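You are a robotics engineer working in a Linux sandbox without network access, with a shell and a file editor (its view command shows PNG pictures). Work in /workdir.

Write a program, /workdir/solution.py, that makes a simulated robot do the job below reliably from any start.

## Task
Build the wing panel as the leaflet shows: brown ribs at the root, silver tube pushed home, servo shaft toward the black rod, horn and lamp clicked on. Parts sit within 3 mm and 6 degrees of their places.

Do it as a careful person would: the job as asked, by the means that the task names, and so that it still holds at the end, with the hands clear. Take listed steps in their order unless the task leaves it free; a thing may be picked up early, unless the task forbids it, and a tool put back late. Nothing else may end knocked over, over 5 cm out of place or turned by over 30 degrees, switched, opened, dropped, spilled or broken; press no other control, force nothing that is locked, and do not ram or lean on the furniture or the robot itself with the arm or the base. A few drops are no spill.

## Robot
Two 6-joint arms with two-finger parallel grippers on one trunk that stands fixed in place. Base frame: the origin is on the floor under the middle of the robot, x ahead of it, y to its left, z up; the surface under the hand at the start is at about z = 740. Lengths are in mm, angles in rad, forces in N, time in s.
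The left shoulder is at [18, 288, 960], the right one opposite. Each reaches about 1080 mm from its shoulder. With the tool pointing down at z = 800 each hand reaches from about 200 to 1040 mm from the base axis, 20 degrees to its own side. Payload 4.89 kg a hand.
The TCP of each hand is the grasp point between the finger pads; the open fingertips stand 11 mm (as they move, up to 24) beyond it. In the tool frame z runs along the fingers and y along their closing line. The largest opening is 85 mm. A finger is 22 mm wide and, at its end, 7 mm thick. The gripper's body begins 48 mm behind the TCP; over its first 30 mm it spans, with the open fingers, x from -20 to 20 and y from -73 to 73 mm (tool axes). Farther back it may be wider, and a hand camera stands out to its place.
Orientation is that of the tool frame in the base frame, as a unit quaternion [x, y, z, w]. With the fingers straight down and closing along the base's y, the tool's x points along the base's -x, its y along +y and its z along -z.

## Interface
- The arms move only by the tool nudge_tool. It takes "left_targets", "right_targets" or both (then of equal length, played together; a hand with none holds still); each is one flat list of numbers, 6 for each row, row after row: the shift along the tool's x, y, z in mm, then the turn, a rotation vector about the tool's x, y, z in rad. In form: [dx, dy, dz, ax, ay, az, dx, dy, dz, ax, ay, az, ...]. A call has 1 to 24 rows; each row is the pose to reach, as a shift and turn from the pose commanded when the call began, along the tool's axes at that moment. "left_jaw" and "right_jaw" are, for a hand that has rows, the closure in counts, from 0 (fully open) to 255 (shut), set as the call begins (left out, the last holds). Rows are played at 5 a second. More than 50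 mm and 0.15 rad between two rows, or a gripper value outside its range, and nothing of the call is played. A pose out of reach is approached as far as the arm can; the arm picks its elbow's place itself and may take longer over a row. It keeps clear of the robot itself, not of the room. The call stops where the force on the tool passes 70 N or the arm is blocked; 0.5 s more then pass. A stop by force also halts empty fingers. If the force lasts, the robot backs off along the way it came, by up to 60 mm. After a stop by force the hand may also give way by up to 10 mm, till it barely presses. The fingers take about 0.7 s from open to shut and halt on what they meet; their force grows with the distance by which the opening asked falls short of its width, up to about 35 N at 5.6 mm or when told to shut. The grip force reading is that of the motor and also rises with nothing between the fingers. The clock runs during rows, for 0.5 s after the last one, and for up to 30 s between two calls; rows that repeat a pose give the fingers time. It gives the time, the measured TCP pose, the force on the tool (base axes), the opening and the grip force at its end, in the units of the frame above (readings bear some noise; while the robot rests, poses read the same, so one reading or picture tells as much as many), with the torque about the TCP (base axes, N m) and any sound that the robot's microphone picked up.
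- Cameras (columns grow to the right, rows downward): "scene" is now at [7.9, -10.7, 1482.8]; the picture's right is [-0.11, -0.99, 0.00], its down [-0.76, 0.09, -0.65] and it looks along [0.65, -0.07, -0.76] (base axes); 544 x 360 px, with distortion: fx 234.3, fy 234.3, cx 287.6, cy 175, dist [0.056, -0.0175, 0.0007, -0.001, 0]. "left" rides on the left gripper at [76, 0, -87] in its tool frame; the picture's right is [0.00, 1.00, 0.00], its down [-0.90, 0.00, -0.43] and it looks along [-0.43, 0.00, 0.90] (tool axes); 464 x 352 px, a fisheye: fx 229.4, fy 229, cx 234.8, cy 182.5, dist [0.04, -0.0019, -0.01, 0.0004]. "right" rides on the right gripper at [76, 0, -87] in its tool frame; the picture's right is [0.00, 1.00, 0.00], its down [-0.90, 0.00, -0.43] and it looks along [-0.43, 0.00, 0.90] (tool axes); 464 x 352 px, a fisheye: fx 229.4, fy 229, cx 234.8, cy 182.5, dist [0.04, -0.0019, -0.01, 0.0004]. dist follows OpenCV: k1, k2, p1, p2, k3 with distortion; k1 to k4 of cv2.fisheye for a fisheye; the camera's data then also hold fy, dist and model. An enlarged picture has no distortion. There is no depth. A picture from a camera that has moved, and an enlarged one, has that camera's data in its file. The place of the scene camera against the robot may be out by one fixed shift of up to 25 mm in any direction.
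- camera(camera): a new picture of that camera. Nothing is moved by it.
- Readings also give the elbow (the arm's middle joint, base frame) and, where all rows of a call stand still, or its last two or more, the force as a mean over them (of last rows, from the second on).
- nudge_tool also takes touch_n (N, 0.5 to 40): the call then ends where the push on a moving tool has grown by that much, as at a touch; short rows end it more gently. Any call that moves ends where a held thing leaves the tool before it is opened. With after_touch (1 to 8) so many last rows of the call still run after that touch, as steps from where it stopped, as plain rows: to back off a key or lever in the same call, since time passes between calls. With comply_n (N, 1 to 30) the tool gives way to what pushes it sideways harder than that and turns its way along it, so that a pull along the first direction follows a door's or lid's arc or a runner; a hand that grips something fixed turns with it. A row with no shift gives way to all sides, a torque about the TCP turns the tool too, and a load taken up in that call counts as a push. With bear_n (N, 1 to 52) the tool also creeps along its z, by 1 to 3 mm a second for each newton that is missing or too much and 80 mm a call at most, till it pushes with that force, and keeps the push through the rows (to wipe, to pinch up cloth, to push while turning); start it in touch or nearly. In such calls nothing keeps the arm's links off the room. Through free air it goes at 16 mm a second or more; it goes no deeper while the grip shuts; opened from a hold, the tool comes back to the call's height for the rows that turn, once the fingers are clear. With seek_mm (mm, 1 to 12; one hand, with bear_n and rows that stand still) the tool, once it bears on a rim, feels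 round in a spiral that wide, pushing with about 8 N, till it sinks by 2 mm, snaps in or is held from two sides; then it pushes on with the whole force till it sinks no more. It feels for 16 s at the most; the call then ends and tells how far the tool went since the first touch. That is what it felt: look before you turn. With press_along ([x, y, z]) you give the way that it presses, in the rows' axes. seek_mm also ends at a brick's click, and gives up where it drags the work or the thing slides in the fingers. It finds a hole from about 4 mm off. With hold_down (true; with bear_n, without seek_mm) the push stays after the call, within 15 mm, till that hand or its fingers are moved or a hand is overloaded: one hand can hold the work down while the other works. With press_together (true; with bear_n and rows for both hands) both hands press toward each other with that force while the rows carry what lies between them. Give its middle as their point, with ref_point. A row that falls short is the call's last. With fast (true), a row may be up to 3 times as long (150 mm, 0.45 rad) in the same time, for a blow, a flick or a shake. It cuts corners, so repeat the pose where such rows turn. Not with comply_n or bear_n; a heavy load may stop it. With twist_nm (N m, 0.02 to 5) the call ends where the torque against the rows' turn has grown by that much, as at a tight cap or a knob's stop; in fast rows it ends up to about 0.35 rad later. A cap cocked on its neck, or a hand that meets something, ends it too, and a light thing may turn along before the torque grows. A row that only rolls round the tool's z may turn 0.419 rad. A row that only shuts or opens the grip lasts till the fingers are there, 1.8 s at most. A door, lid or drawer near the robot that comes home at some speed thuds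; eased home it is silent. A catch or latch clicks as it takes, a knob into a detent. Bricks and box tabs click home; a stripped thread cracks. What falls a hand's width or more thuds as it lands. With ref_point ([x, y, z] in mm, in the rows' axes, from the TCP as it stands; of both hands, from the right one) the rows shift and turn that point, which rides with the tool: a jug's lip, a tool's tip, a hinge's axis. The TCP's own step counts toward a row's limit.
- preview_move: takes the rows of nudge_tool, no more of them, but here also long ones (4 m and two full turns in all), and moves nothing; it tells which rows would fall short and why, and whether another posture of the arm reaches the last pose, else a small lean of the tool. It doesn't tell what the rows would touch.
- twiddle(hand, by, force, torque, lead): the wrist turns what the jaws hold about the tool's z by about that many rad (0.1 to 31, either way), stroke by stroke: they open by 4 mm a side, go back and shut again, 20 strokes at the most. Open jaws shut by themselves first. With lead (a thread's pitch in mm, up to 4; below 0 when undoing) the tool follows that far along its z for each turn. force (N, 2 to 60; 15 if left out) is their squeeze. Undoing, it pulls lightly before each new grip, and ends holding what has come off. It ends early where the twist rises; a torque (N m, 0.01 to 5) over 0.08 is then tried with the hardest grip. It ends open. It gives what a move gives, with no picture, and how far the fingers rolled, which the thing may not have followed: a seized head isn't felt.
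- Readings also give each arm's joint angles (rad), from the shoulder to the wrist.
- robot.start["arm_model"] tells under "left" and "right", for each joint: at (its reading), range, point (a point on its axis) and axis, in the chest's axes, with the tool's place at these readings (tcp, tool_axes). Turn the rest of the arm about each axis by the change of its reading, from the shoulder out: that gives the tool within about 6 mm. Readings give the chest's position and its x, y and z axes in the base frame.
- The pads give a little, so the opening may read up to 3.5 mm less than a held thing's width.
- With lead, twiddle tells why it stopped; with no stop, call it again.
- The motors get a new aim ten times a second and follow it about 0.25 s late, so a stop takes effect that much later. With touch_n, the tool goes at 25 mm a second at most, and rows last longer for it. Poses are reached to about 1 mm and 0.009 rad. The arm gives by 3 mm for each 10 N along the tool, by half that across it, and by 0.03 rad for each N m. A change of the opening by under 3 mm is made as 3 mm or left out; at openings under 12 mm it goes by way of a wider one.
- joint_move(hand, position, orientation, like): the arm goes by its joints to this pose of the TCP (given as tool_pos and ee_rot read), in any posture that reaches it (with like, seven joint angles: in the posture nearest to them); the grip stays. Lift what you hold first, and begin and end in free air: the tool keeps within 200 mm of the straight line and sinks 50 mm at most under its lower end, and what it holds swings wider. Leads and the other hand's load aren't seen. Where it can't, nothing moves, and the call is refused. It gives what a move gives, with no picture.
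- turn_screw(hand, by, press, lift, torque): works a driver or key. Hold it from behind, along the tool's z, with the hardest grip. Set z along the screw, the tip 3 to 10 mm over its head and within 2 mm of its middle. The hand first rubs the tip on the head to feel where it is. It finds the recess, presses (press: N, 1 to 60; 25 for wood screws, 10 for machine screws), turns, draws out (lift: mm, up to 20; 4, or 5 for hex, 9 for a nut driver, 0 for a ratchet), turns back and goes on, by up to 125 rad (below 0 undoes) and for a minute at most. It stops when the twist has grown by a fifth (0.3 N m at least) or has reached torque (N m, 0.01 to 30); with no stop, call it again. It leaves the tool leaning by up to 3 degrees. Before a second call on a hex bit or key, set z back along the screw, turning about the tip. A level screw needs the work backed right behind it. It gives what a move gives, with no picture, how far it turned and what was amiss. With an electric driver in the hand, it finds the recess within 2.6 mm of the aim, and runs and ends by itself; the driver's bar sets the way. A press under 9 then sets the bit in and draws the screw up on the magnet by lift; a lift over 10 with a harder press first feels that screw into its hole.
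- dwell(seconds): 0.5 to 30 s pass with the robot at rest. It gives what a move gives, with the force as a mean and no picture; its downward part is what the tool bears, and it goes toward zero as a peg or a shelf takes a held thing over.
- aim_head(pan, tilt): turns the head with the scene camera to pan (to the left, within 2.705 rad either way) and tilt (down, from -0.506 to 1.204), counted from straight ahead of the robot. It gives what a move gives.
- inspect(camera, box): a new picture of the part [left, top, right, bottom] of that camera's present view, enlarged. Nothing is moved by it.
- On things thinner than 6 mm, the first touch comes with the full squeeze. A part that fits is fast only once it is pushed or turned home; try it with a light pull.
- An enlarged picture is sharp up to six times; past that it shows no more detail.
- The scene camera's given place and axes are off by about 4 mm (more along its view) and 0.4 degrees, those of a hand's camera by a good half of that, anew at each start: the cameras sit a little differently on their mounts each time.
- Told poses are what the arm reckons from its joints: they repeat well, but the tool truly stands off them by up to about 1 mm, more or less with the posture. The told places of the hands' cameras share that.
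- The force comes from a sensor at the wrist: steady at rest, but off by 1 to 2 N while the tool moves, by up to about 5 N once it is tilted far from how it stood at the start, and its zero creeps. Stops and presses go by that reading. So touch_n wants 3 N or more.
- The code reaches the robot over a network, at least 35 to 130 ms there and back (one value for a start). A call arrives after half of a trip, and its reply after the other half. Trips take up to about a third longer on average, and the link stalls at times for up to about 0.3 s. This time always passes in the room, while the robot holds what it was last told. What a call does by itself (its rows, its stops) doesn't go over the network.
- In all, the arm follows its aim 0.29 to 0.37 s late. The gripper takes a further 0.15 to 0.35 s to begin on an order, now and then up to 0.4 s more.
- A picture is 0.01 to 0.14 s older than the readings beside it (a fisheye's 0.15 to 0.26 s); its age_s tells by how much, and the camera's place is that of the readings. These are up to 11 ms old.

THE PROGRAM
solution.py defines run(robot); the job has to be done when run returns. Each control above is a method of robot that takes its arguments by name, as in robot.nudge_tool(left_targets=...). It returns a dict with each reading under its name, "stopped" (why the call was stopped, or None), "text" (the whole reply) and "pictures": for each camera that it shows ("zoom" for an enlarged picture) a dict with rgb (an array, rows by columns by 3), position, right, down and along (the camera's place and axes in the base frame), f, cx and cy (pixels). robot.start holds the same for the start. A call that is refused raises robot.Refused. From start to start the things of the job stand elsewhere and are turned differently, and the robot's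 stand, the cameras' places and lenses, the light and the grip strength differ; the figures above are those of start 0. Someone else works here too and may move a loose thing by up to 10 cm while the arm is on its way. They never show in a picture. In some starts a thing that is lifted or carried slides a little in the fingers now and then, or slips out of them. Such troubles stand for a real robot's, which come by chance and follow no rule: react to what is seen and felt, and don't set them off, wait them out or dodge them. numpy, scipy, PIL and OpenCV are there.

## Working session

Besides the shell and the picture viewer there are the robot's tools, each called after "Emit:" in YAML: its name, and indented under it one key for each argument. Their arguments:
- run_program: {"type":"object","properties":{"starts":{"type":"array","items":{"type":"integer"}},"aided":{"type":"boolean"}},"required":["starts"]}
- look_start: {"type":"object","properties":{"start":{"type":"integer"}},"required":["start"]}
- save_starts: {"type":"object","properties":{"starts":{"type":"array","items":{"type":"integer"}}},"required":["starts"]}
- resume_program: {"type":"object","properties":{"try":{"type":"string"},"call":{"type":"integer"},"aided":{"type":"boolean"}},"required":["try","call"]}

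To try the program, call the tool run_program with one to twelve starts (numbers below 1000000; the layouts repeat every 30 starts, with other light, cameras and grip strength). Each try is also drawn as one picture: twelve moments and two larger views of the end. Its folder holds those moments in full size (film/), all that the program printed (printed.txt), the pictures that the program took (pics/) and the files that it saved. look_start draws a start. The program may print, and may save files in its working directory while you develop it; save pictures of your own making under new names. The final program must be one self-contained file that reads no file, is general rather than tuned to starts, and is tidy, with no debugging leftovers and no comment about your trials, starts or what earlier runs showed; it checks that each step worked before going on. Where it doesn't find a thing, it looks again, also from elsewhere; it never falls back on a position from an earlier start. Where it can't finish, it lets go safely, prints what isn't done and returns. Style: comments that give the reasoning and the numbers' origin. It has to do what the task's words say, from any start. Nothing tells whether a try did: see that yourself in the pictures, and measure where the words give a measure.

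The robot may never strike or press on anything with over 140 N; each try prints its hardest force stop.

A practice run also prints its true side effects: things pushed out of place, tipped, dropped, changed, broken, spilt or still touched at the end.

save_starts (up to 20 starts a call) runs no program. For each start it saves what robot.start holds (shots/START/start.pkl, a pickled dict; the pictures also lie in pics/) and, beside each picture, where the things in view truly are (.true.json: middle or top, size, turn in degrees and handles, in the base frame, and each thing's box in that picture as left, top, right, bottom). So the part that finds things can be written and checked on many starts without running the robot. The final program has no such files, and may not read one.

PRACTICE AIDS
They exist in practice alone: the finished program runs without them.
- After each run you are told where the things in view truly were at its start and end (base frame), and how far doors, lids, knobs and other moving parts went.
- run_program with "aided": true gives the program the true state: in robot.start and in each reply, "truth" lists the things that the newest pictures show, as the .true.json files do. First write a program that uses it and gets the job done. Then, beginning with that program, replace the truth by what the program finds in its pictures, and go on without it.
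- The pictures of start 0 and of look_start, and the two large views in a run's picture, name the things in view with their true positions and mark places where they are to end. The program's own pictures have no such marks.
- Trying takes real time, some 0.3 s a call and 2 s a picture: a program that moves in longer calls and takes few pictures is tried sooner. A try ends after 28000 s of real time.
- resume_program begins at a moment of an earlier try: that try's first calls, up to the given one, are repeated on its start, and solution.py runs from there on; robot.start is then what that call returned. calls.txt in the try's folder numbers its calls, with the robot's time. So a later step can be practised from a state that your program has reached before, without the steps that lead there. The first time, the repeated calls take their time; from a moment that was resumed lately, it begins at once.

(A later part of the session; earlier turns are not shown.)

```bash
cd /workdir; cat dev/src/30_vision.py
```

```text
# ------------------------------------------------------------------------------------------------ vision

# Colours are judged against the green mat, which cancels the light and the camera's cast. Each has ranges of
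# warmth log(R/B), greenness log(G/sqrt(RB)) and lightness log(mean/mat's mean), with the mat set to MAT.
MAT = np.array([70.0, 105.0, 86.0], np.float32)
COLOURS = {
    'mat': ((-0.3, -0.05), (0.2, 0.45), (-0.6, 0.5)),
    'blue': ((-1.4, -0.3), (-0.3, 0.08), (-0.8, 1.0)),
    'spruce': ((0.45, 0.85), (0.07, 0.17), (-0.4, 0.8)),
    'balsa': ((0.2, 0.48), (0.02, 0.11), (-0.35, 0.9)),
    'brown': ((0.45, 1.1), (-0.03, 0.08), (-1.0, 0.45)),
    'wood': ((0.2, 1.1), (-0.03, 0.11), (-1.0, 0.9)),
    'white': ((-0.08, 0.07), (-0.06, 0.05), (0.45, 2.0)),
    'pale': ((-0.1, 0.16), (-0.06, 0.05), (-0.6, 2.0)),     # white in the fingers' shadow
    'silver': ((-0.08, 0.14), (-0.05, 0.09), (-0.1, 2.0)),
    'paper': ((0.0, 0.2), (-0.04, 0.06), (0.3, 2.0)),
    'black': ((-0.2, 0.2), (-0.1, 0.1), (-3.0, -0.6)),
    'grey': ((-0.1, 0.08), (-0.02, 0.12), (-0.9, 0.2)),
    'neutral': ((-0.1, 0.16), (-0.04, 0.12), (-0.9, 2.0)),  # the grey servo together with its white label
    'orange': ((0.83, 1.6), (-0.1, 0.1), (-0.8, 0.7)),
    'red': ((0.6, 1.8), (-0.9, -0.28), (-1.0, 0.6)),
}
COLOUR_BLUR = (0.08, 0.05, 0.2)     # how gradually the three ranges end
FACE_SPREAD = (0.15, 0.07, 0.35)    # how much the three vary over one face, by grain and shadows


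def mat_colour(rgb):
    """The mat's colour in a picture, or None if it hardly shows."""
    flat = rgb[::3, ::3].reshape(-1, 3).astype(np.float32)
    red, green, blue = np.log(flat + 8).T
    mat = (green - red > 0.3) & (green - blue > 0.08) & (flat[:, 1] > 45)
    return np.median(flat[mat], axis=0) if mat.mean() > 0.03 else None


class Picture:
    """An enlarged, so undistorted, picture. Its pose is the camera's: x to the right, y down, z ahead."""

    def __init__(self, rgb, focal, centre, pose, mat):
        self.rgb, self.focal, self.centre, self.pose = rgb, focal, np.array(centre), pose
        self.soft = cv2.GaussianBlur(rgb.astype(np.float32), (0, 0), 0.8)
        red, green, blue = cv2.split(np.log(self.soft * (MAT / mat) + 8))
        self.tones = (red - blue, green - (red + blue) / 2, (red + green + blue) / 3 - np.log(MAT + 8).mean())
        self.blockers = []      # (shape, pose, margin) of what stands in the way
        self.stacks = {}
        self.depth = self.evidence = None
        self.open = np.ones(rgb.shape[:2], np.float32)      # where a search may look

    def layers(self, colour):
        """The picture with a fourth layer, from 0 to 1: how well each pixel has that colour."""
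        if colour not in self.stacks:
            miss = sum((np.maximum(np.maximum(low - tone, tone - high), 0) / blur) ** 2
                       for tone, (low, high), blur in zip(self.tones, COLOURS[colour], COLOUR_BLUR))
            self.stacks[colour] = np.dstack([self.soft, np.exp(-miss).astype(np.float32)])
        return self.stacks[colour]

    def keep_to_table(self):
        """Closes floor, walls and the table's dark edge to a search: all that is outside the mat's outline."""
        mat = cv2.morphologyEx((self.layers('mat')[..., 3] > 0.7).astype(np.uint8), cv2.MORPH_OPEN, np.ones((5, 5)))
        if mat.any():
            self.open[:] = 0
            cv2.fillConvexPoly(self.open, cv2.convexHull(cv2.findNonZero(mat)), 1)

    def cover(self, shape, pose):
        """Closes what a known thing takes up to a search."""
        for solid in shape.solids:
            outline = cv2.convexHull(self.pixels(solid, pose).clip(-9999, 9999).round().astype(np.int32))
            cv2.fillConvexPoly(self.open, outline, 0)
            cv2.polylines(self.open, [outline], True, 0, 2)

    def faces(self, blockers):
        """For each pixel, the depth and the number of the nearest face of the known things."""
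        size = np.array(self.rgb.shape[1::-1])
        depth, numbers, count = np.full(size[::-1], 1e4, np.float32), np.zeros(size[::-1], int), 1
        for shape, pose, margin in blockers:
            view = inv(pose) @ self.pose
            for solid, planes in zip(shape.solids, shape.planes):
                at = self.pixels(solid, pose)
                (left, top), (right, bottom) = np.clip([at.min(0) - 9, at.max(0) + 9], 0, size).astype(int)
                rows, columns = np.mgrid[top:bottom, left:right]
                rays = np.dstack([columns - self.centre[0], rows - self.centre[1], np.full(rows.shape, self.focal)])
                slopes = rays.astype(np.float32) @ (planes[:, :3] @ view[:3, :3] / self.focal).T.astype(np.float32)
                cuts = (margin - planes @ view[:, 3]).astype(np.float32) / np.where(slopes == 0, 1e-9, slopes)
                entries = np.where(slopes < 0, cuts, 0)
                window = np.s_[top:bottom, left:right]
                nearer = entries.max(2) < np.minimum(np.where(slopes < 0, 1e4, cuts).min(2), depth[window])
                depth[window][nearer] = entries.max(2)[nearer]
                numbers[window][nearer] = count + entries.argmax(2)[nearer]
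                count += len(planes)
        return depth, numbers

    def weigh(self, colour, blockers):
        """Works out how far each pixel speaks for or against a part of that colour in front of the known things.

        The colour counts only where the face that is known to be there, give or take two pixels, looks different."""
        self.depth, numbers = self.faces([*self.blockers, *blockers])
        present, numbers = np.unique(numbers, return_inverse=True)
        numbers = numbers.reshape(self.depth.shape)
        tones = np.dstack(self.tones) / np.array(FACE_SPREAD, np.float32)
        usual = np.array([ndimage.median(tone, numbers, np.arange(len(present))) for tone in cv2.split(tones)]).T
        usual = usual.astype(np.float32)[numbers]
        change = np.min([((tones - np.roll(usual, shift, (0, 1))) ** 2).sum(2)
                         for shift in product((-2, 0, 2), repeat=2)], axis=0)
        like = self.layers('neutral' if colour == 'grey' else colour)[..., 3] * np.maximum(self.open, self.depth < 1e4)
        self.evidence = like * (1 - np.exp(-change)) - 0.6 * (1 - like)

    def votes(self, points, poses):
        """The evidence at points in those poses; none where they are hidden or out of the picture."""
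        seen = carry(inv(self.pose) @ poses, points)
        at = self.centre + self.focal * seen[..., :2] / np.maximum(seen[..., 2:], 1.0)
        return sample(self.evidence, at) * (seen[..., 2] < sample(self.depth, at) + 3) * self.holds(at)

    @property
    def eye(self):
        return self.pose[:3, 3]

    def pixels(self, points, pose=np.eye(4)):
        """Where points, given in a frame with that pose (or those poses), lie in the picture."""
        seen = carry(inv(self.pose) @ pose, points)
        return self.centre + self.focal * seen[..., :2] / np.maximum(seen[..., 2:], 1.0)

    def ground(self, pixels, height):
        """The points at that height which lie behind the pixels."""
        rays = np.c_[(np.atleast_2d(pixels) - self.centre) / self.focal, np.ones(len(np.atleast_2d(pixels)))]
        rays = rays @ self.pose[:3, :3].T
        return self.eye + rays * (height - self.eye[2]) / np.minimum(rays[:, 2:], -0.05)

    def holds(self, pixels):
        return ((pixels > 3) & (pixels < np.array(self.rgb.shape[1::-1]) - 4)).all(-1)

    def scale(self, points):
        """Pixels per mm at the points."""
        return self.focal / np.maximum((points - self.eye) @ self.pose[:3, 2], 1.0)


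def sample(image, pixels):
    pixels = pixels.astype(np.float32)
    return cv2.remap(image, pixels[..., 0], pixels[..., 1], cv2.INTER_LINEAR, borderMode=cv2.BORDER_REPLICATE)


class Edges:
    """The edges of a posed shape that a picture should show."""

    def __init__(self, picture, shape, pose, blockers=(), most=700):
        self.picture, shape = picture, shape.look
        eye = carry(inv(pose), picture.eye)
        view = unit(eye - shape.points)
        a, b = (view * shape.face_a).sum(1), (view * shape.face_b).sum(1)
        crease = (a > 0) & (b > 0) & ((shape.face_a * shape.face_b).sum(1) < 0.8)
        index = np.flatnonzero(((a * b < 0) | crease) & picture.holds(picture.pixels(shape.points, pose)))
        index = index[~shape.hides(shape.points[index], eye, -0.05)]
        for other, where, margin in (*picture.blockers, *blockers):
            index = index[~other.hides(carry(inv(where) @ pose, shape.points[index]),
                                       carry(inv(where), picture.eye), margin)]
        # Thinning by weight spares the short edges.
        total = np.cumsum(shape.weight[index])
        self.weight = shape.weight[index]
        if len(index) > most:
            keep, count = np.unique(np.searchsorted(total, (np.arange(most) + 0.5) / most * total[-1]),
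                                    return_counts=True)
            index, self.weight = index[keep], count * total[-1] / most
        self.points, self.outline = shape.points[index], ~crease[index]
        at = picture.pixels(self.points, pose)
        self.along = unit(picture.pixels(self.points + 0.2 * shape.along[index], pose) - at)
        self.out = self.along[:, ::-1] * (-1, 1)
        outward = picture.pixels(self.points + 0.2 * (shape.face_a + shape.face_b)[index], pose) - at
        self.out *= np.where((self.out * outward).sum(1) < 0, -1, 1)[:, None]
        self.scale = picture.scale(carry(pose, self.points))

    def __len__(self):
        return len(self.points)

    def fits(self, poses, gap, colour):
        """For each pose and point, from 0 to 1: whether the edge has a step across it and the colour inside."""
        at = self.picture.pixels(self.points, poses)
        step = self.out * np.maximum(gap * self.scale, 1.2)[:, None]
        image = self.picture.layers(colour)
        inner, outer = sample(image, at - step), sample(image, at + step)
        change = ((inner[..., :3] - outer[..., :3]) ** 2).sum(-1)
        sharp = change / (change + 18.0 ** 2)
        return self.picture.holds(at) * np.where(
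            self.outline, sharp * (0.15 + 0.85 * inner[..., 3]) * (1 - 0.4 * outer[..., 3]),
            (0.5 + 0.5 * sharp) * (0.1 + 0.5 * inner[..., 3] * outer[..., 3]))

    def score(self, poses, gap, colour):
        return self.fits(poses, gap, colour) @ self.weight

    def match(self, pose, reach):
        """Looks across each edge, up to the reach in mm, for a step; gives its pixel and how much it counts."""
        at = self.picture.pixels(self.points, pose)
        span = np.maximum(reach * self.scale, 2.0)
        count = int(min(24, max(5, 2 * span.max())))
        offsets = np.linspace(-1, 1, 2 * count + 1) * span[:, None]
        line = at[:, None] + offsets[..., None] * self.out[:, None]
        across = 0.7 * self.out[:, None]
        slope = norm(sum(sample(self.picture.soft, line + across + k * self.along[:, None])
                         - sample(self.picture.soft, line - across + k * self.along[:, None])
                         for k in (-1.5, 0, 1.5)), axis=2) / 3
        left, middle, right = slope[:, :-2], slope[:, 1:-1], slope[:, 2:]
        peaks = middle * ((middle >= left) & (middle > right))
        best = np.argmax(peaks * np.exp(-(offsets[:, 1:-1] / span[:, None]) ** 2), axis=1)
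        a, b, c, peak, offset = (v[np.arange(len(best)), best] for v in (left, middle, right, peaks, offsets[:, 1:]))
        offset = offset + 0.5 * (a - c) / np.minimum(a - 2 * b + c, -1e-6) * span / count * (peak > 0)
        return at + offset[:, None] * self.out, peak ** 2 / (peak ** 2 + 6.0 ** 2) * (peak > 2.5)


def solve(residuals, prior, sigma, weights, tolerance):
    """Robust Gauss-Newton: the step that brings the residuals (in pixels) to zero, held by a prior."""
    step = np.zeros(len(sigma))
    base = residuals(step)
    jacobian = np.array([(residuals(1e-5 * e) - base) / 1e-5 for e in np.eye(len(sigma))]).T
    for _ in range(5):
        w = weights / (1 + ((base + jacobian @ step) / tolerance) ** 2) ** 2
        information = jacobian.T @ (jacobian * w[:, None]) + np.diag(1 / np.square(sigma))
        step = np.linalg.solve(information, -jacobian.T @ (w * base) - prior / np.square(sigma))
    return step


FREE = 1e3                  # a sigma that leaves a freedom to the pictures
REACHES = (1.5, 0.8, 0.5)   # mm: how far each round of a fit looks for its edges
SEEN = 0.3                  # the support from which a fit counts; chance gives under 0.2


class Matcher:
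    """Fits a shape of some colour to pictures.

    Its six freedoms are the shifts along and the turns about the axes, which are a pose in the shape's frame."""

    def __init__(self, pictures, shape, colour, blockers=(), axes=np.eye(4)):
        self.pictures, self.shape, self.colour, self.blockers, self.axes = pictures, shape, colour, blockers, axes
        spreads = (carry(inv(axes), shape.corners) ** 2).mean(0)
        self.levers = np.r_[1, 1, 1, np.sqrt(spreads.sum() - spreads)]      # mm that each freedom moves the shape

    def about(self, axes):
        return Matcher(self.pictures, self.shape, self.colour, self.blockers, axes)

    def level(self, pose):
        """The matcher whose axes stand upright in the middle of the shape when that has the pose."""
        return self.about(inv(pose) @ frame(*carry(pose, self.shape.middle), yaw_of(pose)))

    def moved(self, pose, steps):
        return pose @ self.axes @ twist(steps) @ inv(self.axes)

    def edges(self, pose, most=700):
        return [e for e in (Edges(p, self.shape, pose, self.blockers, most) for p in self.pictures) if len(e)]

    def search(self, pose, spread, tries=700):
        """The best scoring pose within the spread (six half-widths), by narrowing random draws."""
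        sets = self.edges(pose, 200)
        if not sets:
            return pose
        random = np.random.default_rng(0)
        spread = np.array(spread, float)
        draws = random.uniform(-1, 1, (2 * tries, 6)) * spread
        for gap in (1.6, 1.2, 0.8, 0.5):
            scores = sum(e.score(self.moved(pose, draws), gap, self.colour) for e in sets)
            best = draws[np.argsort(-scores)[:12]]
            width = np.minimum(np.maximum(0.6 * gap / self.levers, 0.5 * best.std(0)), 0.5 * spread)
            draws = np.vstack([best, best[random.integers(0, 12, tries)] + random.normal(size=(tries, 6)) * width])
        return self.moved(pose, best[0])

    def refine(self, pose, sigma, prior=None, reaches=REACHES):
        """Fits the edges closely; sigma says how far each freedom may stray from the prior pose."""
        prior = pose if prior is None else prior
        sets = self.edges(pose)
        for reach in reaches if sets else ():
            found = [e.match(pose, reach) for e in sets]

            def residuals(step):
                return np.concatenate([((e.picture.pixels(e.points, self.moved(pose, step)) - at) * e.out).sum(1)
                                       for e, (at, _) in zip(sets, found)])

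            # Close up, it is no longer the pixels that limit a fit but the model, which is good to some 0.3 mm.
            weights = np.concatenate([e.weight * trust / (1 + (0.3 * e.scale) ** 2)
                                      for e, (_, trust) in zip(sets, found)])
            tolerance = np.concatenate([np.maximum(0.6 * reach * e.scale, 1.0) for e in sets])
            strayed = untwist(inv(prior @ self.axes) @ pose @ self.axes)
            pose = self.moved(pose, solve(residuals, strayed, np.array(sigma), weights, tolerance))
        return pose

    def support(self, pose):
        """How well the pictures bear the pose out, from 0 to about 0.8."""
        sets = self.edges(pose)
        share = sum(e.score(pose[None], 0.5, self.colour)[0] for e in sets) / (sum(e.weight.sum() for e in sets) + 3.0)
        for picture in self.pictures if self.shape.white_spot else ():
            at = picture.pixels([[self.shape.white_spot]], pose)
            share += 0.12 * sample(picture.layers('white'), at)[0, 0, 3] / len(self.pictures)
        return share

    def sharpness(self, pose):
        """The share of the shape's edges, creases included, that show as a step of any colour."""
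        return np.concatenate([[0], *(e.match(pose, 0.4)[1] for e in self.edges(pose))]).mean()

    def confirm(self, expected, sigma, spread):
        """(support, pose) of a shape that should be within sigma of the expected pose.

        Among many edges some other pose always fits a little, so one within the spread must fit clearly better."""
        near = self.refine(expected, sigma)
        far = self.refine(self.search(expected, spread), np.add(sigma, 0.4 * np.array(spread)), expected)
        fits = [(self.support(pose), pose) for pose in (near, far)]
        log('     near', round(fits[0][0], 2), untwist(inv(expected) @ near) * DEG, 'far', round(fits[1][0], 2), untwist(inv(expected) @ far) * DEG)  #DEV
        show('anchor' if self.shape is JIG else 'confirm', self.pictures, [(self.shape, near, self.blockers), (self.shape, far, self.blockers)], self.colour, expected, sigma, spread, self.axes)  #DEV
        return fits[int(fits[1][0] > 1.05 * fits[0][0] + 0.03)]

    def lengthwise(self, pose, reach=30):
        """The pose of a slender shape, shifted up to the reach to its ends, which count for too little in other fits.

        The outline is run on past the ends: an end is where it stops showing, within 15 mm, and has an edge across
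        it. A clear one scores about 1. Where an arm begins to hide the shape it looks much the same, so a shift has
        to pay for itself."""
        shifts, end = np.arange(-reach, reach, 0.25), self.shape.look.high[0]
        poses = pose @ twist(np.outer(shifts, (1, 0, 0, 0, 0, 0)))
        scores = -0.1 * np.tanh(abs(shifts) / 2) - 0.2 * abs(shifts) / reach
        for picture in self.pictures:
            flanks, own = (Edges(picture, shape, pose, self.blockers, 9999) for shape in (self.shape.drawn_out, self.shape))
            xs = flanks.points[flanks.outline, 0]
            if np.any(abs(xs) < end):
                fits = flanks.fits(pose[None], 0.6, self.colour)[0, flanks.outline]
                showing = fits / max(fits[abs(xs) < end].mean(), 0.2) - 0.5
                for side in (1, -1):
                    beyond = side * (xs - shifts[:, None]) - end
                    weights = np.maximum(1 - abs(beyond) / 15, 0) / 5
                    inside, outside = weights * (beyond < 0) @ showing, weights * (beyond > 0) @ -showing
                    cap = own.outline & (side * own.points[:, 0] > end - 0.1)
                    across = own.fits(poses, 0.6, self.colour)[:, cap].mean(1) if cap.any() else 0.3
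                    scores += np.sqrt(inside.clip(0.05) * outside.clip(0.05)) * (0.3 + across)
        log('     lengthwise', shifts[scores.argmax()], round(scores.max(), 2), round(scores[4 * int(reach)], 2))  #DEV
        return poses[scores.argmax()]

    def slide(self, pose, spread):
        """(support, pose) of a shape that has kept its height and its lean, but may be off by that spread."""
        level, radius, slender = self.level(pose), self.shape.radius, self.shape.slender
        pose = level.search(pose, (spread * (not slender), spread, 0, 0, 0, min(0.4, spread / radius)), 500)
        pose = level.refine(pose, (0.1 if slender else 3, 3, 0.3, 0.004, 0.004, 3 / radius))
        pose = self.lengthwise(pose) if slender else pose
        return self.support(pose), pose

    def rock(self, pose):
        """The pose of a long shape that may be rolled off the given one by up to 0.3 rad."""
        return self.confirm(pose, (0.1, 0.3, 0.3, 0.004, 0.002, 0.002), (0, 4, 3, 0.3, 0, 0))[1]

    def recognise(self, guess, loyalty=0.0):
        """(support, pose) of a shape that rests about at the guess.

        A small outline tells little about the turn, a long one all but which end is which: each way is tried,
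        and where they fit alike to within the loyalty, the guess is kept."""
        ways = 2 if self.shape.radius > 30 else 8
        fits = [self.slide(pivoted(guess, carry(guess, self.shape.middle), UP * way * math.tau / ways), 10)
                for way in range(ways)]
        log('     ways', [round(float(f[0]), 2) for f in fits]) if self.shape in (STRIP, FULL_RACK) or loyalty > 0.03 else 0  #DEV
        return max(fits, key=lambda fit: fit[0] + loyalty * (fit is fits[0]))

    def coverage(self, poses):
        """For each pose, the evidence under the shape's outlines, as a share of a middling outline's area."""
        points, normals = self.shape.skin
        sunk = poses[:, 2, :3] @ points.T + poses[:, 2, 3:] < -1.5
        total = 0
        for picture in self.pictures:
            views = unit(carry(inv(poses), picture.eye[None])[:, 0] - self.shape.middle)
            total += (np.where(sunk, -1, picture.votes(points, poses)) * np.maximum(views @ normals.T, 0)).sum(1)
        return total / (len(self.pictures) * norm(normals, axis=1).sum() / 4)

    def gather(self, poses, first_step, keep):
        """Lets each pose climb to where it covers the most evidence; gives the best few that differ."""
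        random = np.random.default_rng(0)
        centred = self.about(frame(*self.shape.middle))
        scale = np.r_[1 + np.ptp(self.shape.corners, axis=0) / 100, 1 / centred.levers[3:]]
        for step in np.geomspace(first_step, 0.3, 14):
            steps = random.normal(size=(len(poses), 30, 6)) * step * scale * (random.random((len(poses), 30, 6)) < 0.5)
            steps[:, 0] = 0
            draws = centred.moved(np.repeat(poses, 30, axis=0), steps.reshape(-1, 6))
            scores = self.coverage(draws).reshape(-1, 30)
            poses = draws[np.arange(len(poses)) * 30 + scores.argmax(1)]
        return self.distinct(poses, scores.max(1), keep)

    def distinct(self, poses, scores, keep):
        """The best poses, leaving out those that put the shape's corners nearly where a better one does."""
        corners = carry(poses, box(*zip(self.shape.low, self.shape.high)))
        chosen = []
        while len(chosen) < keep and scores.max() > -FREE:
            chosen.append(scores.argmax())
            scores = np.where(norm(corners - corners[chosen[-1]], axis=2).max(1) < 6, -FREE, scores)
        return poses[chosen]

    def proposals(self, spot):
        """Poses through the space near the spot that two pictures or more take for the part."""
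        shape, random, count = self.shape, np.random.default_rng(0), 6000
        cell = 2.5 if shape.radius > 50 else 1.5
        sides = np.arange(-shape.radius - 60, shape.radius + 60, cell)
        layer = np.dstack([*np.meshgrid(sides + spot[0], sides + spot[1]), np.zeros((len(sides),) * 2)])
        cells, heats = [], []
        for height in np.arange(1, 85, cell):
            heat = sum(picture.votes(layer, frame(z=height)) for picture in self.pictures)
            cells.append(layer[heat > 1.2] + height * UP)
            heats.append(np.exp(2 * heat[heat > 1.2]))
        cells, heats = np.vstack(cells), np.concatenate(heats)
        if len(cells) < 8:
            return None
        # Two cells far apart, but within the shape's length, tell the way that a long shape runs.
        a, b = cells[random.choice(len(cells), (2, 3 * count), p=heats / heats.sum())]
        spans = norm(b - a, axis=1)
        pairs = np.argsort(np.where(spans < 2 * shape.radius, -spans, 0))[:count]
        a, b, slack = a[pairs], b[pairs], np.maximum(shape.radius - spans[pairs, None] / 2, 0)
        if shape.radius > 50:
            x, y, z = unit(b - a).T
            angles = np.c_[np.arctan2(y, x), -np.arcsin(z), random.uniform(0, math.tau, count)]
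            middles = (a + b) / 2 + unit(b - a) * slack * random.uniform(-1, 1, (count, 1))
        else:
            # A small shape mostly lies square on one of its sides.
            angles = random.uniform(0, math.tau, (count, 3))
            angles[::2, 1:] = (angles[::2, 1:] / (math.pi / 2)).round() * math.pi / 2
            middles = (a + b) / 2
        return twist(np.c_[middles, Rotation.from_euler('ZYX', angles).as_rotvec()]) @ frame(*-shape.middle)

    def discover(self, spot, plain, hints):
        """(support, pose) of a shape that lies anyhow near the spot, or about at one of the hints; the pictures
        must have been weighed, and plain picks one of the poses that look the same.

        Its colour tells the place, and its edges tell which of the ways that cover much the same is the true one."""
        shape, centred = self.shape, self.about(frame(*self.shape.middle))
        poses, starts = self.proposals(spot), list(hints)
        if poses is not None:
            poses = self.gather(self.distinct(poses, self.coverage(poses), 30), 5.0, 3)
            turns = Rotation.create_group('O').as_rotvec()
            turns = turns[(abs(twist(np.c_[0 * turns, turns])[:, 0, 0]) > 0.5) | (shape.radius < 30)]
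            turned = [centred.moved(pose, np.c_[0 * turns, turns]) for pose in poses]
            starts += list(self.gather(np.vstack(turned), 3.0, 8))
            # On a ground of its own colour, only the ends of a rib stand out; it may be rolled anyhow about them.
            if shape is RIB:
                starts += [poses[0] @ end @ rolled(angle, 6) for end in END_FOR_END for angle in ALL_ROUND]
        fits = []
        for pose in starts:
            pose = plain(centred.refine(centred.search(plain(pose), 3 / centred.levers, 300), 3 / centred.levers))
            fits.append((self.support(pose), pose, 0))
            # Lying on the table is likely and exact, and all but certain where there is nothing to lean on.
            lying, alone = shape.settle(pose), self.room(pose) > 4
            if alone or shape.apart(pose, lying) < 7:
                fits.append((*self.slide(lying, 3), 0.2 if alone or shape.apart(pose, lying) < 2.5 else 0.06))
        if not fits:
            return 0, None
        scores = [seen + bonus + 0.4 * self.coverage(pose[None])[0] - self.oddness(pose) for seen, pose, bonus in fits]
        seen, pose, _ = fits[np.argmax(scores)]
        log('     fits', [(int(i), round(scores[i], 2), round(fits[i][0], 2)) for i in np.argsort(scores)[::-1][:4]], 'cover', round(self.coverage(pose[None])[0], 2), 'odd', round(self.oddness(pose), 2))  #DEV
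        return seen * (self.coverage(pose[None])[0] > 0.1 and self.oddness(pose) < 1), plain(pose)

    def room(self, pose):
        """How far the shape is from the known things, up to 8 mm."""
        return min((shape.gap(self.shape, inv(where) @ pose, 8) for shape, where, _ in self.blockers), default=8)

    def oddness(self, pose):
        """A penalty for a pose that floats, sinks into something, or is that of a known twin."""
        twin = any(shape is self.shape and shape.apart(pose, where) < 7 for shape, where, _ in self.blockers)
        return twin + 0.04 * max(0, abs(min(self.shape.bottom(pose), self.room(pose))) - 1.5)


def sightings(picture, shape, colour, region, rest=np.eye(4), most=4, swing=None):
    """Poses at which the shape, resting as given, may lie in the region ((x0, x1), (y0, y1)); best first.

    The picture is laid flat at the shape's height, and the shape's outline from above is slid and turned over it.
    Long outlines look the same after half a turn, so they are turned by no more than that."""
    rest = frame(*-carry(rest, shape.middle)[:2]) @ rest
    solids = [carry(rest, solid) for solid in shape.solids]
    corners = np.vstack(solids)
    height = 0.35 * corners[:, 2].min() + 0.65 * corners[:, 2].max()
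    radius = norm(corners[:, :2], axis=1).max()
    cell = 2.5 if radius > 50 else 1.5
    swing = swing or (math.pi / 2 if radius > 25 else math.pi)
    xs, ys = (np.arange(low - radius, high + radius, cell) for low, high in region)
    at = picture.pixels(np.dstack([*np.meshgrid(xs, ys), np.full((len(ys), len(xs)), height)]))
    flat = sample(picture.layers(colour)[..., 3] * picture.open, at) * picture.holds(at)
    half = int(radius / cell) + 5
    best, best_yaw = np.zeros_like(flat), np.zeros_like(flat)
    for yaw in np.arange(-swing, swing, min(0.3, 4.5 / radius)):
        mask = np.zeros((2 * half + 1,) * 2, np.uint8)
        for solid in solids:
            outline = (carry(frame(yaw=yaw), solid)[:, :2] / cell + half) * 16
            cv2.fillConvexPoly(mask, cv2.convexHull(outline.astype(np.int32)), 1, cv2.LINE_4, 4)
        ring = cv2.dilate(mask, np.ones((7, 7))) - cv2.dilate(mask, np.ones((3, 3)))
        fit = cv2.filter2D(flat, -1, (mask / mask.sum() - ring / ring.sum()).astype(np.float32),
                           borderType=cv2.BORDER_CONSTANT)
        best_yaw[fit > best] = yaw
        best = np.maximum(best, fit)
    best *= np.outer(abs(ys - np.mean(region[1])) < np.ptp(region[1]) / 2,
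                     abs(xs - np.mean(region[0])) < np.ptp(region[0]) / 2)
    poses = []
    while len(poses) < most and best.max() > 0.12:
        row, column = np.unravel_index(best.argmax(), best.shape)
        place = frame(xs[column], ys[row], 0, best_yaw[row, column])
        poses.append(place @ rest)
        taken = cv2.convexHull(((carry(place, corners)[:, :2] - (xs[0], ys[0])) / cell).astype(np.int32))
        cv2.fillConvexPoly(best, taken, 0)
        cv2.polylines(best, [taken], True, 0, 7)
    return poses
```

```bash
cd /workdir; cat dev/src/40_robot.py
```

```text
# ------------------------------------------------------------------------------------------------- robot

JAW_WIDTHS = ((0, 255), (8.8, 230), (15, 210), (25.2, 180), (38.8, 140), (58.4, 80), (85.2, 0))   # (mm, counts)
ROW_SHIFT, ROW_TURN, ROWS = 45.0, 0.135, 24     # a little under the limits of a row, and the rows of a call


class Trouble(Exception):
    """A step didn't work out."""


class Link:
    """The robot, with its latest readings."""

    def __init__(self, robot):
        self.robot, self.reply = robot, robot.start
        self.heard = ''

    def call(self, control, **arguments):
        try:
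            reply = getattr(self.robot, control)(**arguments)
        except self.robot.Refused as refusal:
            raise Trouble(f'{control} was refused: {refusal}') from refusal
        self.reply = {**self.reply, **reply}
        self.heard += ' '.join(line for line in reply['text'].splitlines() if line.startswith('heard'))
        return reply


def camera_pose(data):
    pose = frame(*data['position'])
    pose[:3, :3] = Rotation.from_matrix(np.c_[data['right'], data['down'], data['along']]).as_matrix()
    return pose


class Camera:
    """A camera that gives enlarged pictures, posed in the jig's frame."""

    def __init__(self, link, name):
        self.link, self.name = link, name
        self.data = link.robot.start['pictures'][name]
        self.size = np.array(np.shape(self.data['rgb'])[1::-1])
        self.jig = frame(z=TABLE)       # the jig in the base frame, as it appears to this camera
        self.mount = np.eye(4)          # how the camera truly sits against its told pose
        self.mat = MAT

    def raw_pixels(self, slopes):
        """Where rays with these slopes (x/z, y/z) lie in the distorted picture; the leading terms will do."""
        radius, k = norm(slopes, axis=1, keepdims=True) + 1e-9, self.data['dist']
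        angle = np.arctan(radius) if self.data['model'] == 'fisheye' else np.minimum(radius, 1.4)
        bent = angle * (1 + k[0] * angle ** 2 + k[1] * angle ** 4)
        return (self.data['cx'], self.data['cy']) + self.data['f'] * slopes / radius * bent

    def enlarge(self, slopes, aspect):
        """An enlarged picture that takes in those rays, as far as the camera sees them."""
        at = self.raw_pixels(slopes).clip(0, self.size)
        shape = np.array([aspect, 1.0])
        # Past six times an enlarged picture shows no more, and a very wide one wastes its pixels on the corners.
        size = np.clip((np.ptp(at, axis=0) / shape).max(), self.size[0] / 6 / aspect + 1, 250) * shape
        corner = ((at.min(0) + at.max(0) - size) / 2).clip(0, self.size - size - 1)
        reply = self.link.call('inspect', camera=self.name, box=[int(v) for v in (*corner, *(corner + size))])
        return reply['pictures']['zoom']

    def picture(self, rgb, focal, centre, told):
        mat = mat_colour(rgb)
        self.mat = self.mat if mat is None else mat
        picture = Picture(rgb, focal, centre, inv(self.jig) @ told @ self.mount, self.mat)
        picture.told = told
        return picture

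    def slopes(self, points, told):
        seen = carry(inv(inv(self.jig) @ told @ self.mount), points)
        return seen[:, :2] / np.maximum(seen[:, 2:], 1.0)

    def shoot(self, points, told, aspect):
        zoom = self.enlarge(self.slopes(points, told), aspect)
        return self.picture(np.asarray(zoom['rgb']), zoom['f'], (zoom['cx'], zoom['cy']), camera_pose(zoom))


class Head(Camera):
    TILE = np.array([0.56, 0.36])   # slopes spanned by one tile of a panorama: about a pixel per mm on the table

    def __init__(self, link):
        super().__init__(link, 'scene')
        self.told = camera_pose(self.data)

    def aim(self, point):
        x, y, z = carry(self.jig, point) - self.told[:3, 3]
        self.link.call('aim_head', pan=math.atan2(y, x), tilt=math.atan2(-z, math.hypot(x, y)))
        self.told = camera_pose(self.link.call('camera', camera=self.name)['pictures'][self.name])

    def look(self, points):
        return self.shoot(points, self.told, self.size[0] / self.size[1])

    def panorama(self, points):
        """One sharp picture of a wide area. Its tiles share eye and axes, so they join by scale and shift alone."""
        slopes = self.slopes(points, self.told)
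        low, span = slopes.min(0), np.ptp(slopes, axis=0)
        counts = np.ceil(span / (0.94 * self.TILE)).astype(int)
        focal = self.size[0] / self.TILE[0]
        size = (span * focal).astype(int)
        total, weights = np.zeros((size[1], size[0], 3), np.float32), np.zeros((size[1], size[0], 1), np.float32)
        for cell in np.ndindex(*counts):
            middle = low + (np.array(cell) + 0.5) * span / counts
            zoom = self.enlarge(middle + 0.53 * span / counts * [(-1, -1), (-1, 1), (1, -1), (1, 1)],
                                self.size[0] / self.size[1])
            rgb, scale = np.asarray(zoom['rgb'], np.float32), focal / zoom['f']
            placing = np.c_[scale * np.eye(2), -low * focal - scale * np.array([zoom['cx'], zoom['cy']])]
            weight = cv2.warpAffine(np.pad(np.ones(np.array(rgb.shape[:2]) - 4), 2), placing, size)[..., None]
            total += weight * cv2.warpAffine(rgb, placing, size, flags=cv2.INTER_CUBIC)
            weights += weight
        rgb = (total / np.maximum(weights, 1e-6)).clip(0, 255).astype(np.uint8)
        return self.picture(rgb, focal, -low * focal, camera_pose(zoom))


def swing_and_yaw(tool):
    """Splits the tool's orientation into its lean from upright (a level rotation vector) and its yaw."""
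    swing = arc(-UP, tool[:3, 2])
    return swing, yaw_of(turn(*-swing) @ tool @ DOWN)


Posture = namedtuple('Posture', 'spare heading roll bend forearm')


class Arm(Camera):
    """An arm with its gripper and camera. Its poses are the TCP's, in the jig's frame."""

    def __init__(self, link, name):
        super().__init__(link, name)
        self.side = 1 if name == 'left' else -1
        self.camera_in_tool = inv(self.told) @ camera_pose(self.data)
        # The arm waits high and to its own side, out of the head's view and the other arm's way.
        self.parking = frame(480, 620 * self.side, 1080, 0.3 * self.side) @ DOWN
        self.aim = self.told    # the commanded pose, from which rows count; in the base frame
        self.held = None        # the thing in the fingers
        self.grip = None        # how they hold it

    def reading(self, name):
        return self.link.reply[f'{self.name}_{name}']

    @property
    def told(self):
        pose = frame(*self.reading('tool_pos'))
        pose[:3, :3] = Rotation.from_quat(self.reading('ee_rot')).as_matrix()
        return pose

    @property
    def tool(self):
        return inv(self.jig) @ self.told

    @property
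    def width(self):
        return self.reading('width')

    @property
    def body(self):
        """The gripper as something that blocks a view."""
        return gripper(round(max(self.width, 0)), False), self.tool, 0.8

    @property
    def load(self):
        """The pose of the held thing."""
        return self.tool @ inv(self.grip.tool)

    def posture(self, tool):
        """The arm at that pose: mm of reach to spare, the heading of its plane, the last joint's angle, the sine
        of the one before, and the place of the forearm's end.

        From the arm's model: the shoulder's axes cross at (60, 420, 960), the wrist is 242 mm behind the TCP and
        133 mm beside the arm's plane, a 100 mm link leads to it, and the two long links span 817 mm."""
        pose = self.jig @ tool
        across, _, along = pose[:3, :3].T
        shoulder = np.array([60, 420 * self.side, 960])
        wrist = pose[:3, 3] - 242 * along - shoulder
        heading = math.atan2(wrist[1], wrist[0]) + self.side * math.asin(133 / max(norm(wrist[:2]), 133))
        ahead = np.array([math.cos(heading), math.sin(heading), 0])
        link = UP * (along @ ahead) - ahead * along[2]
        end = wrist - 100 * unit(link)
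        roll = math.atan2(-link @ pose[:3, 1], -link @ across)
        return Posture(817 - math.hypot(end @ ahead, end[2]), heading, roll, norm(link),
                       carry(inv(self.jig), shoulder + end))

    def reaches(self, tool):
        """The last joint ends at 3.05 rad. With 600 mm to spare the forearm folds onto the upper arm, and close
        in front of the chest it meets the trunk or the other arm. A wrist that is nearly straight may flip over."""
        posture = self.posture(tool)
        x, y, _ = carry(self.jig, posture.forearm)
        return (6 < posture.spare < 600 and abs(posture.roll) < 2.95 and posture.bend > 0.27
                and (x > 260 or y * self.side > 200))

    def strain(self, tool):
        """A cost, from 0 to about 1, for poses near the ends of the arm's range."""
        posture = self.posture(tool)
        return 0.1 * abs(posture.roll) + 5 * max(0, abs(posture.roll) - 2.75) + max(0, 1 - posture.spare / 30)

    def pulled_in(self, tool):
        """The pose, shifted toward the shoulder as far as the reach calls for."""
        while self.posture(tool).spare < 8:
            heading = self.posture(tool).heading
            tool = frame(-5 * math.cos(heading), -5 * math.sin(heading)) @ tool
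        return tool

    def path(self, start, goal, step=ROW_SHIFT):
        """Poses a row apart on the straight way, turning the way round that the last joint allows."""
        ends = []
        for pose in (start, goal):
            swing, yaw = swing_and_yaw(pose)
            _, heading, roll, *_ = self.posture(pose)
            ends.append(np.r_[pose[:3, 3], swing, heading + roll + wrap(yaw - heading - roll)])
        change = ends[1] - ends[0]
        count = max(1, math.ceil(max(norm(change[:3]) / step, (norm(change[3:6]) + abs(change[6])) / ROW_TURN)))
        return [twist(v[:6]) @ frame(yaw=v[6]) @ DOWN for v in np.linspace(*ends, count + 1)[1:]]

    def play(self, poses, opening=None, **options):
        """One call of rows."""
        start, end = self.aim, self.jig @ poses[-1]
        options[f'{self.name}_targets'] = [float(v) for pose in poses for v in untwist(inv(start) @ self.jig @ pose)]
        if opening is not None:
            options[f'{self.name}_jaw'] = int(np.interp(opening, *zip(*JAW_WIDTHS)))
        reply = self.link.call('nudge_tool', **options)
        if not reply['stopped'] and 'bear_n' not in options and 'out of reach' not in reply['text']:
            self.aim = end
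        elif "on the row's line" in reply['text']:
            way = unit((end - start)[:3, 3])
            self.aim = frame(*way * (way @ (self.told - end)[:3, 3])) @ end
        else:
            self.aim = self.told
        return reply

    def resync(self):
        """Commands the present pose outright, in free air.

        After a stop the commanded pose is known only as finely as the readings, and a long way magnifies that.
        With it known, the arm is off by no more than half of its steps, which are 1 mm and 0.01 rad."""
        self.aim = self.told
        self.link.call('joint_move', hand=self.name, position=self.aim[:3, 3].tolist(),
                       orientation=Rotation.from_matrix(self.aim[:3, :3]).as_quat().tolist(),
                       like=self.reading('joint angles'))

    def follow(self, poses, opening=None, **options):
        """Plays the poses and comes to rest at the last; tells whether something stopped the arm on the way."""
        poses = poses + poses[-1:]
        for first in range(0, len(poses), ROWS - 2):
            reply = self.play(poses[first:first + ROWS - 2], opening, **options)
            if self.held and ('left the tool' in (reply['stopped'] or '') or self.width < 1.5):
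                part, self.held = self.held, None
                log('   DROP at', untwist(self.load) * DEG, 'width', self.width, 'call', self.link.robot.n)  #DEV
                part.lose(self.load)
                raise Trouble(f'the {part.kind.name} slipped out of the fingers')
            if reply['stopped'] or 'out of reach' in reply['text']:
                break
        return bool(reply['stopped'])

    def move(self, goal, opening=None):
        """Goes through free air to the goal."""
        if self.follow(self.path(inv(self.jig) @ self.aim, goal), opening):
            raise Trouble(f'the {self.name} arm was stopped: {self.link.reply["stopped"]}')
        if norm(untwist(inv(goal) @ self.tool) * (1, 1, 1, 100, 100, 100)) > 12:
            raise Trouble(f'the {self.name} arm fell short')

    def feel(self, goal, force, step):
        """Goes to the goal by steps of that length, unless it meets that force first; tells whether it did."""
        return self.follow(self.path(inv(self.jig) @ self.aim, goal, step), touch_n=force)

    def back_off(self, distance):
        self.move(self.pulled_in(self.tool @ frame(z=-distance)))

    def set_fingers(self, opening):
        self.play([self.tool], opening)
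        self.play([self.tool])

    def look(self, points):
        picture = self.shoot(points, self.told @ self.camera_in_tool, 1.0)
        picture.blockers.append(self.body)
        return picture
```

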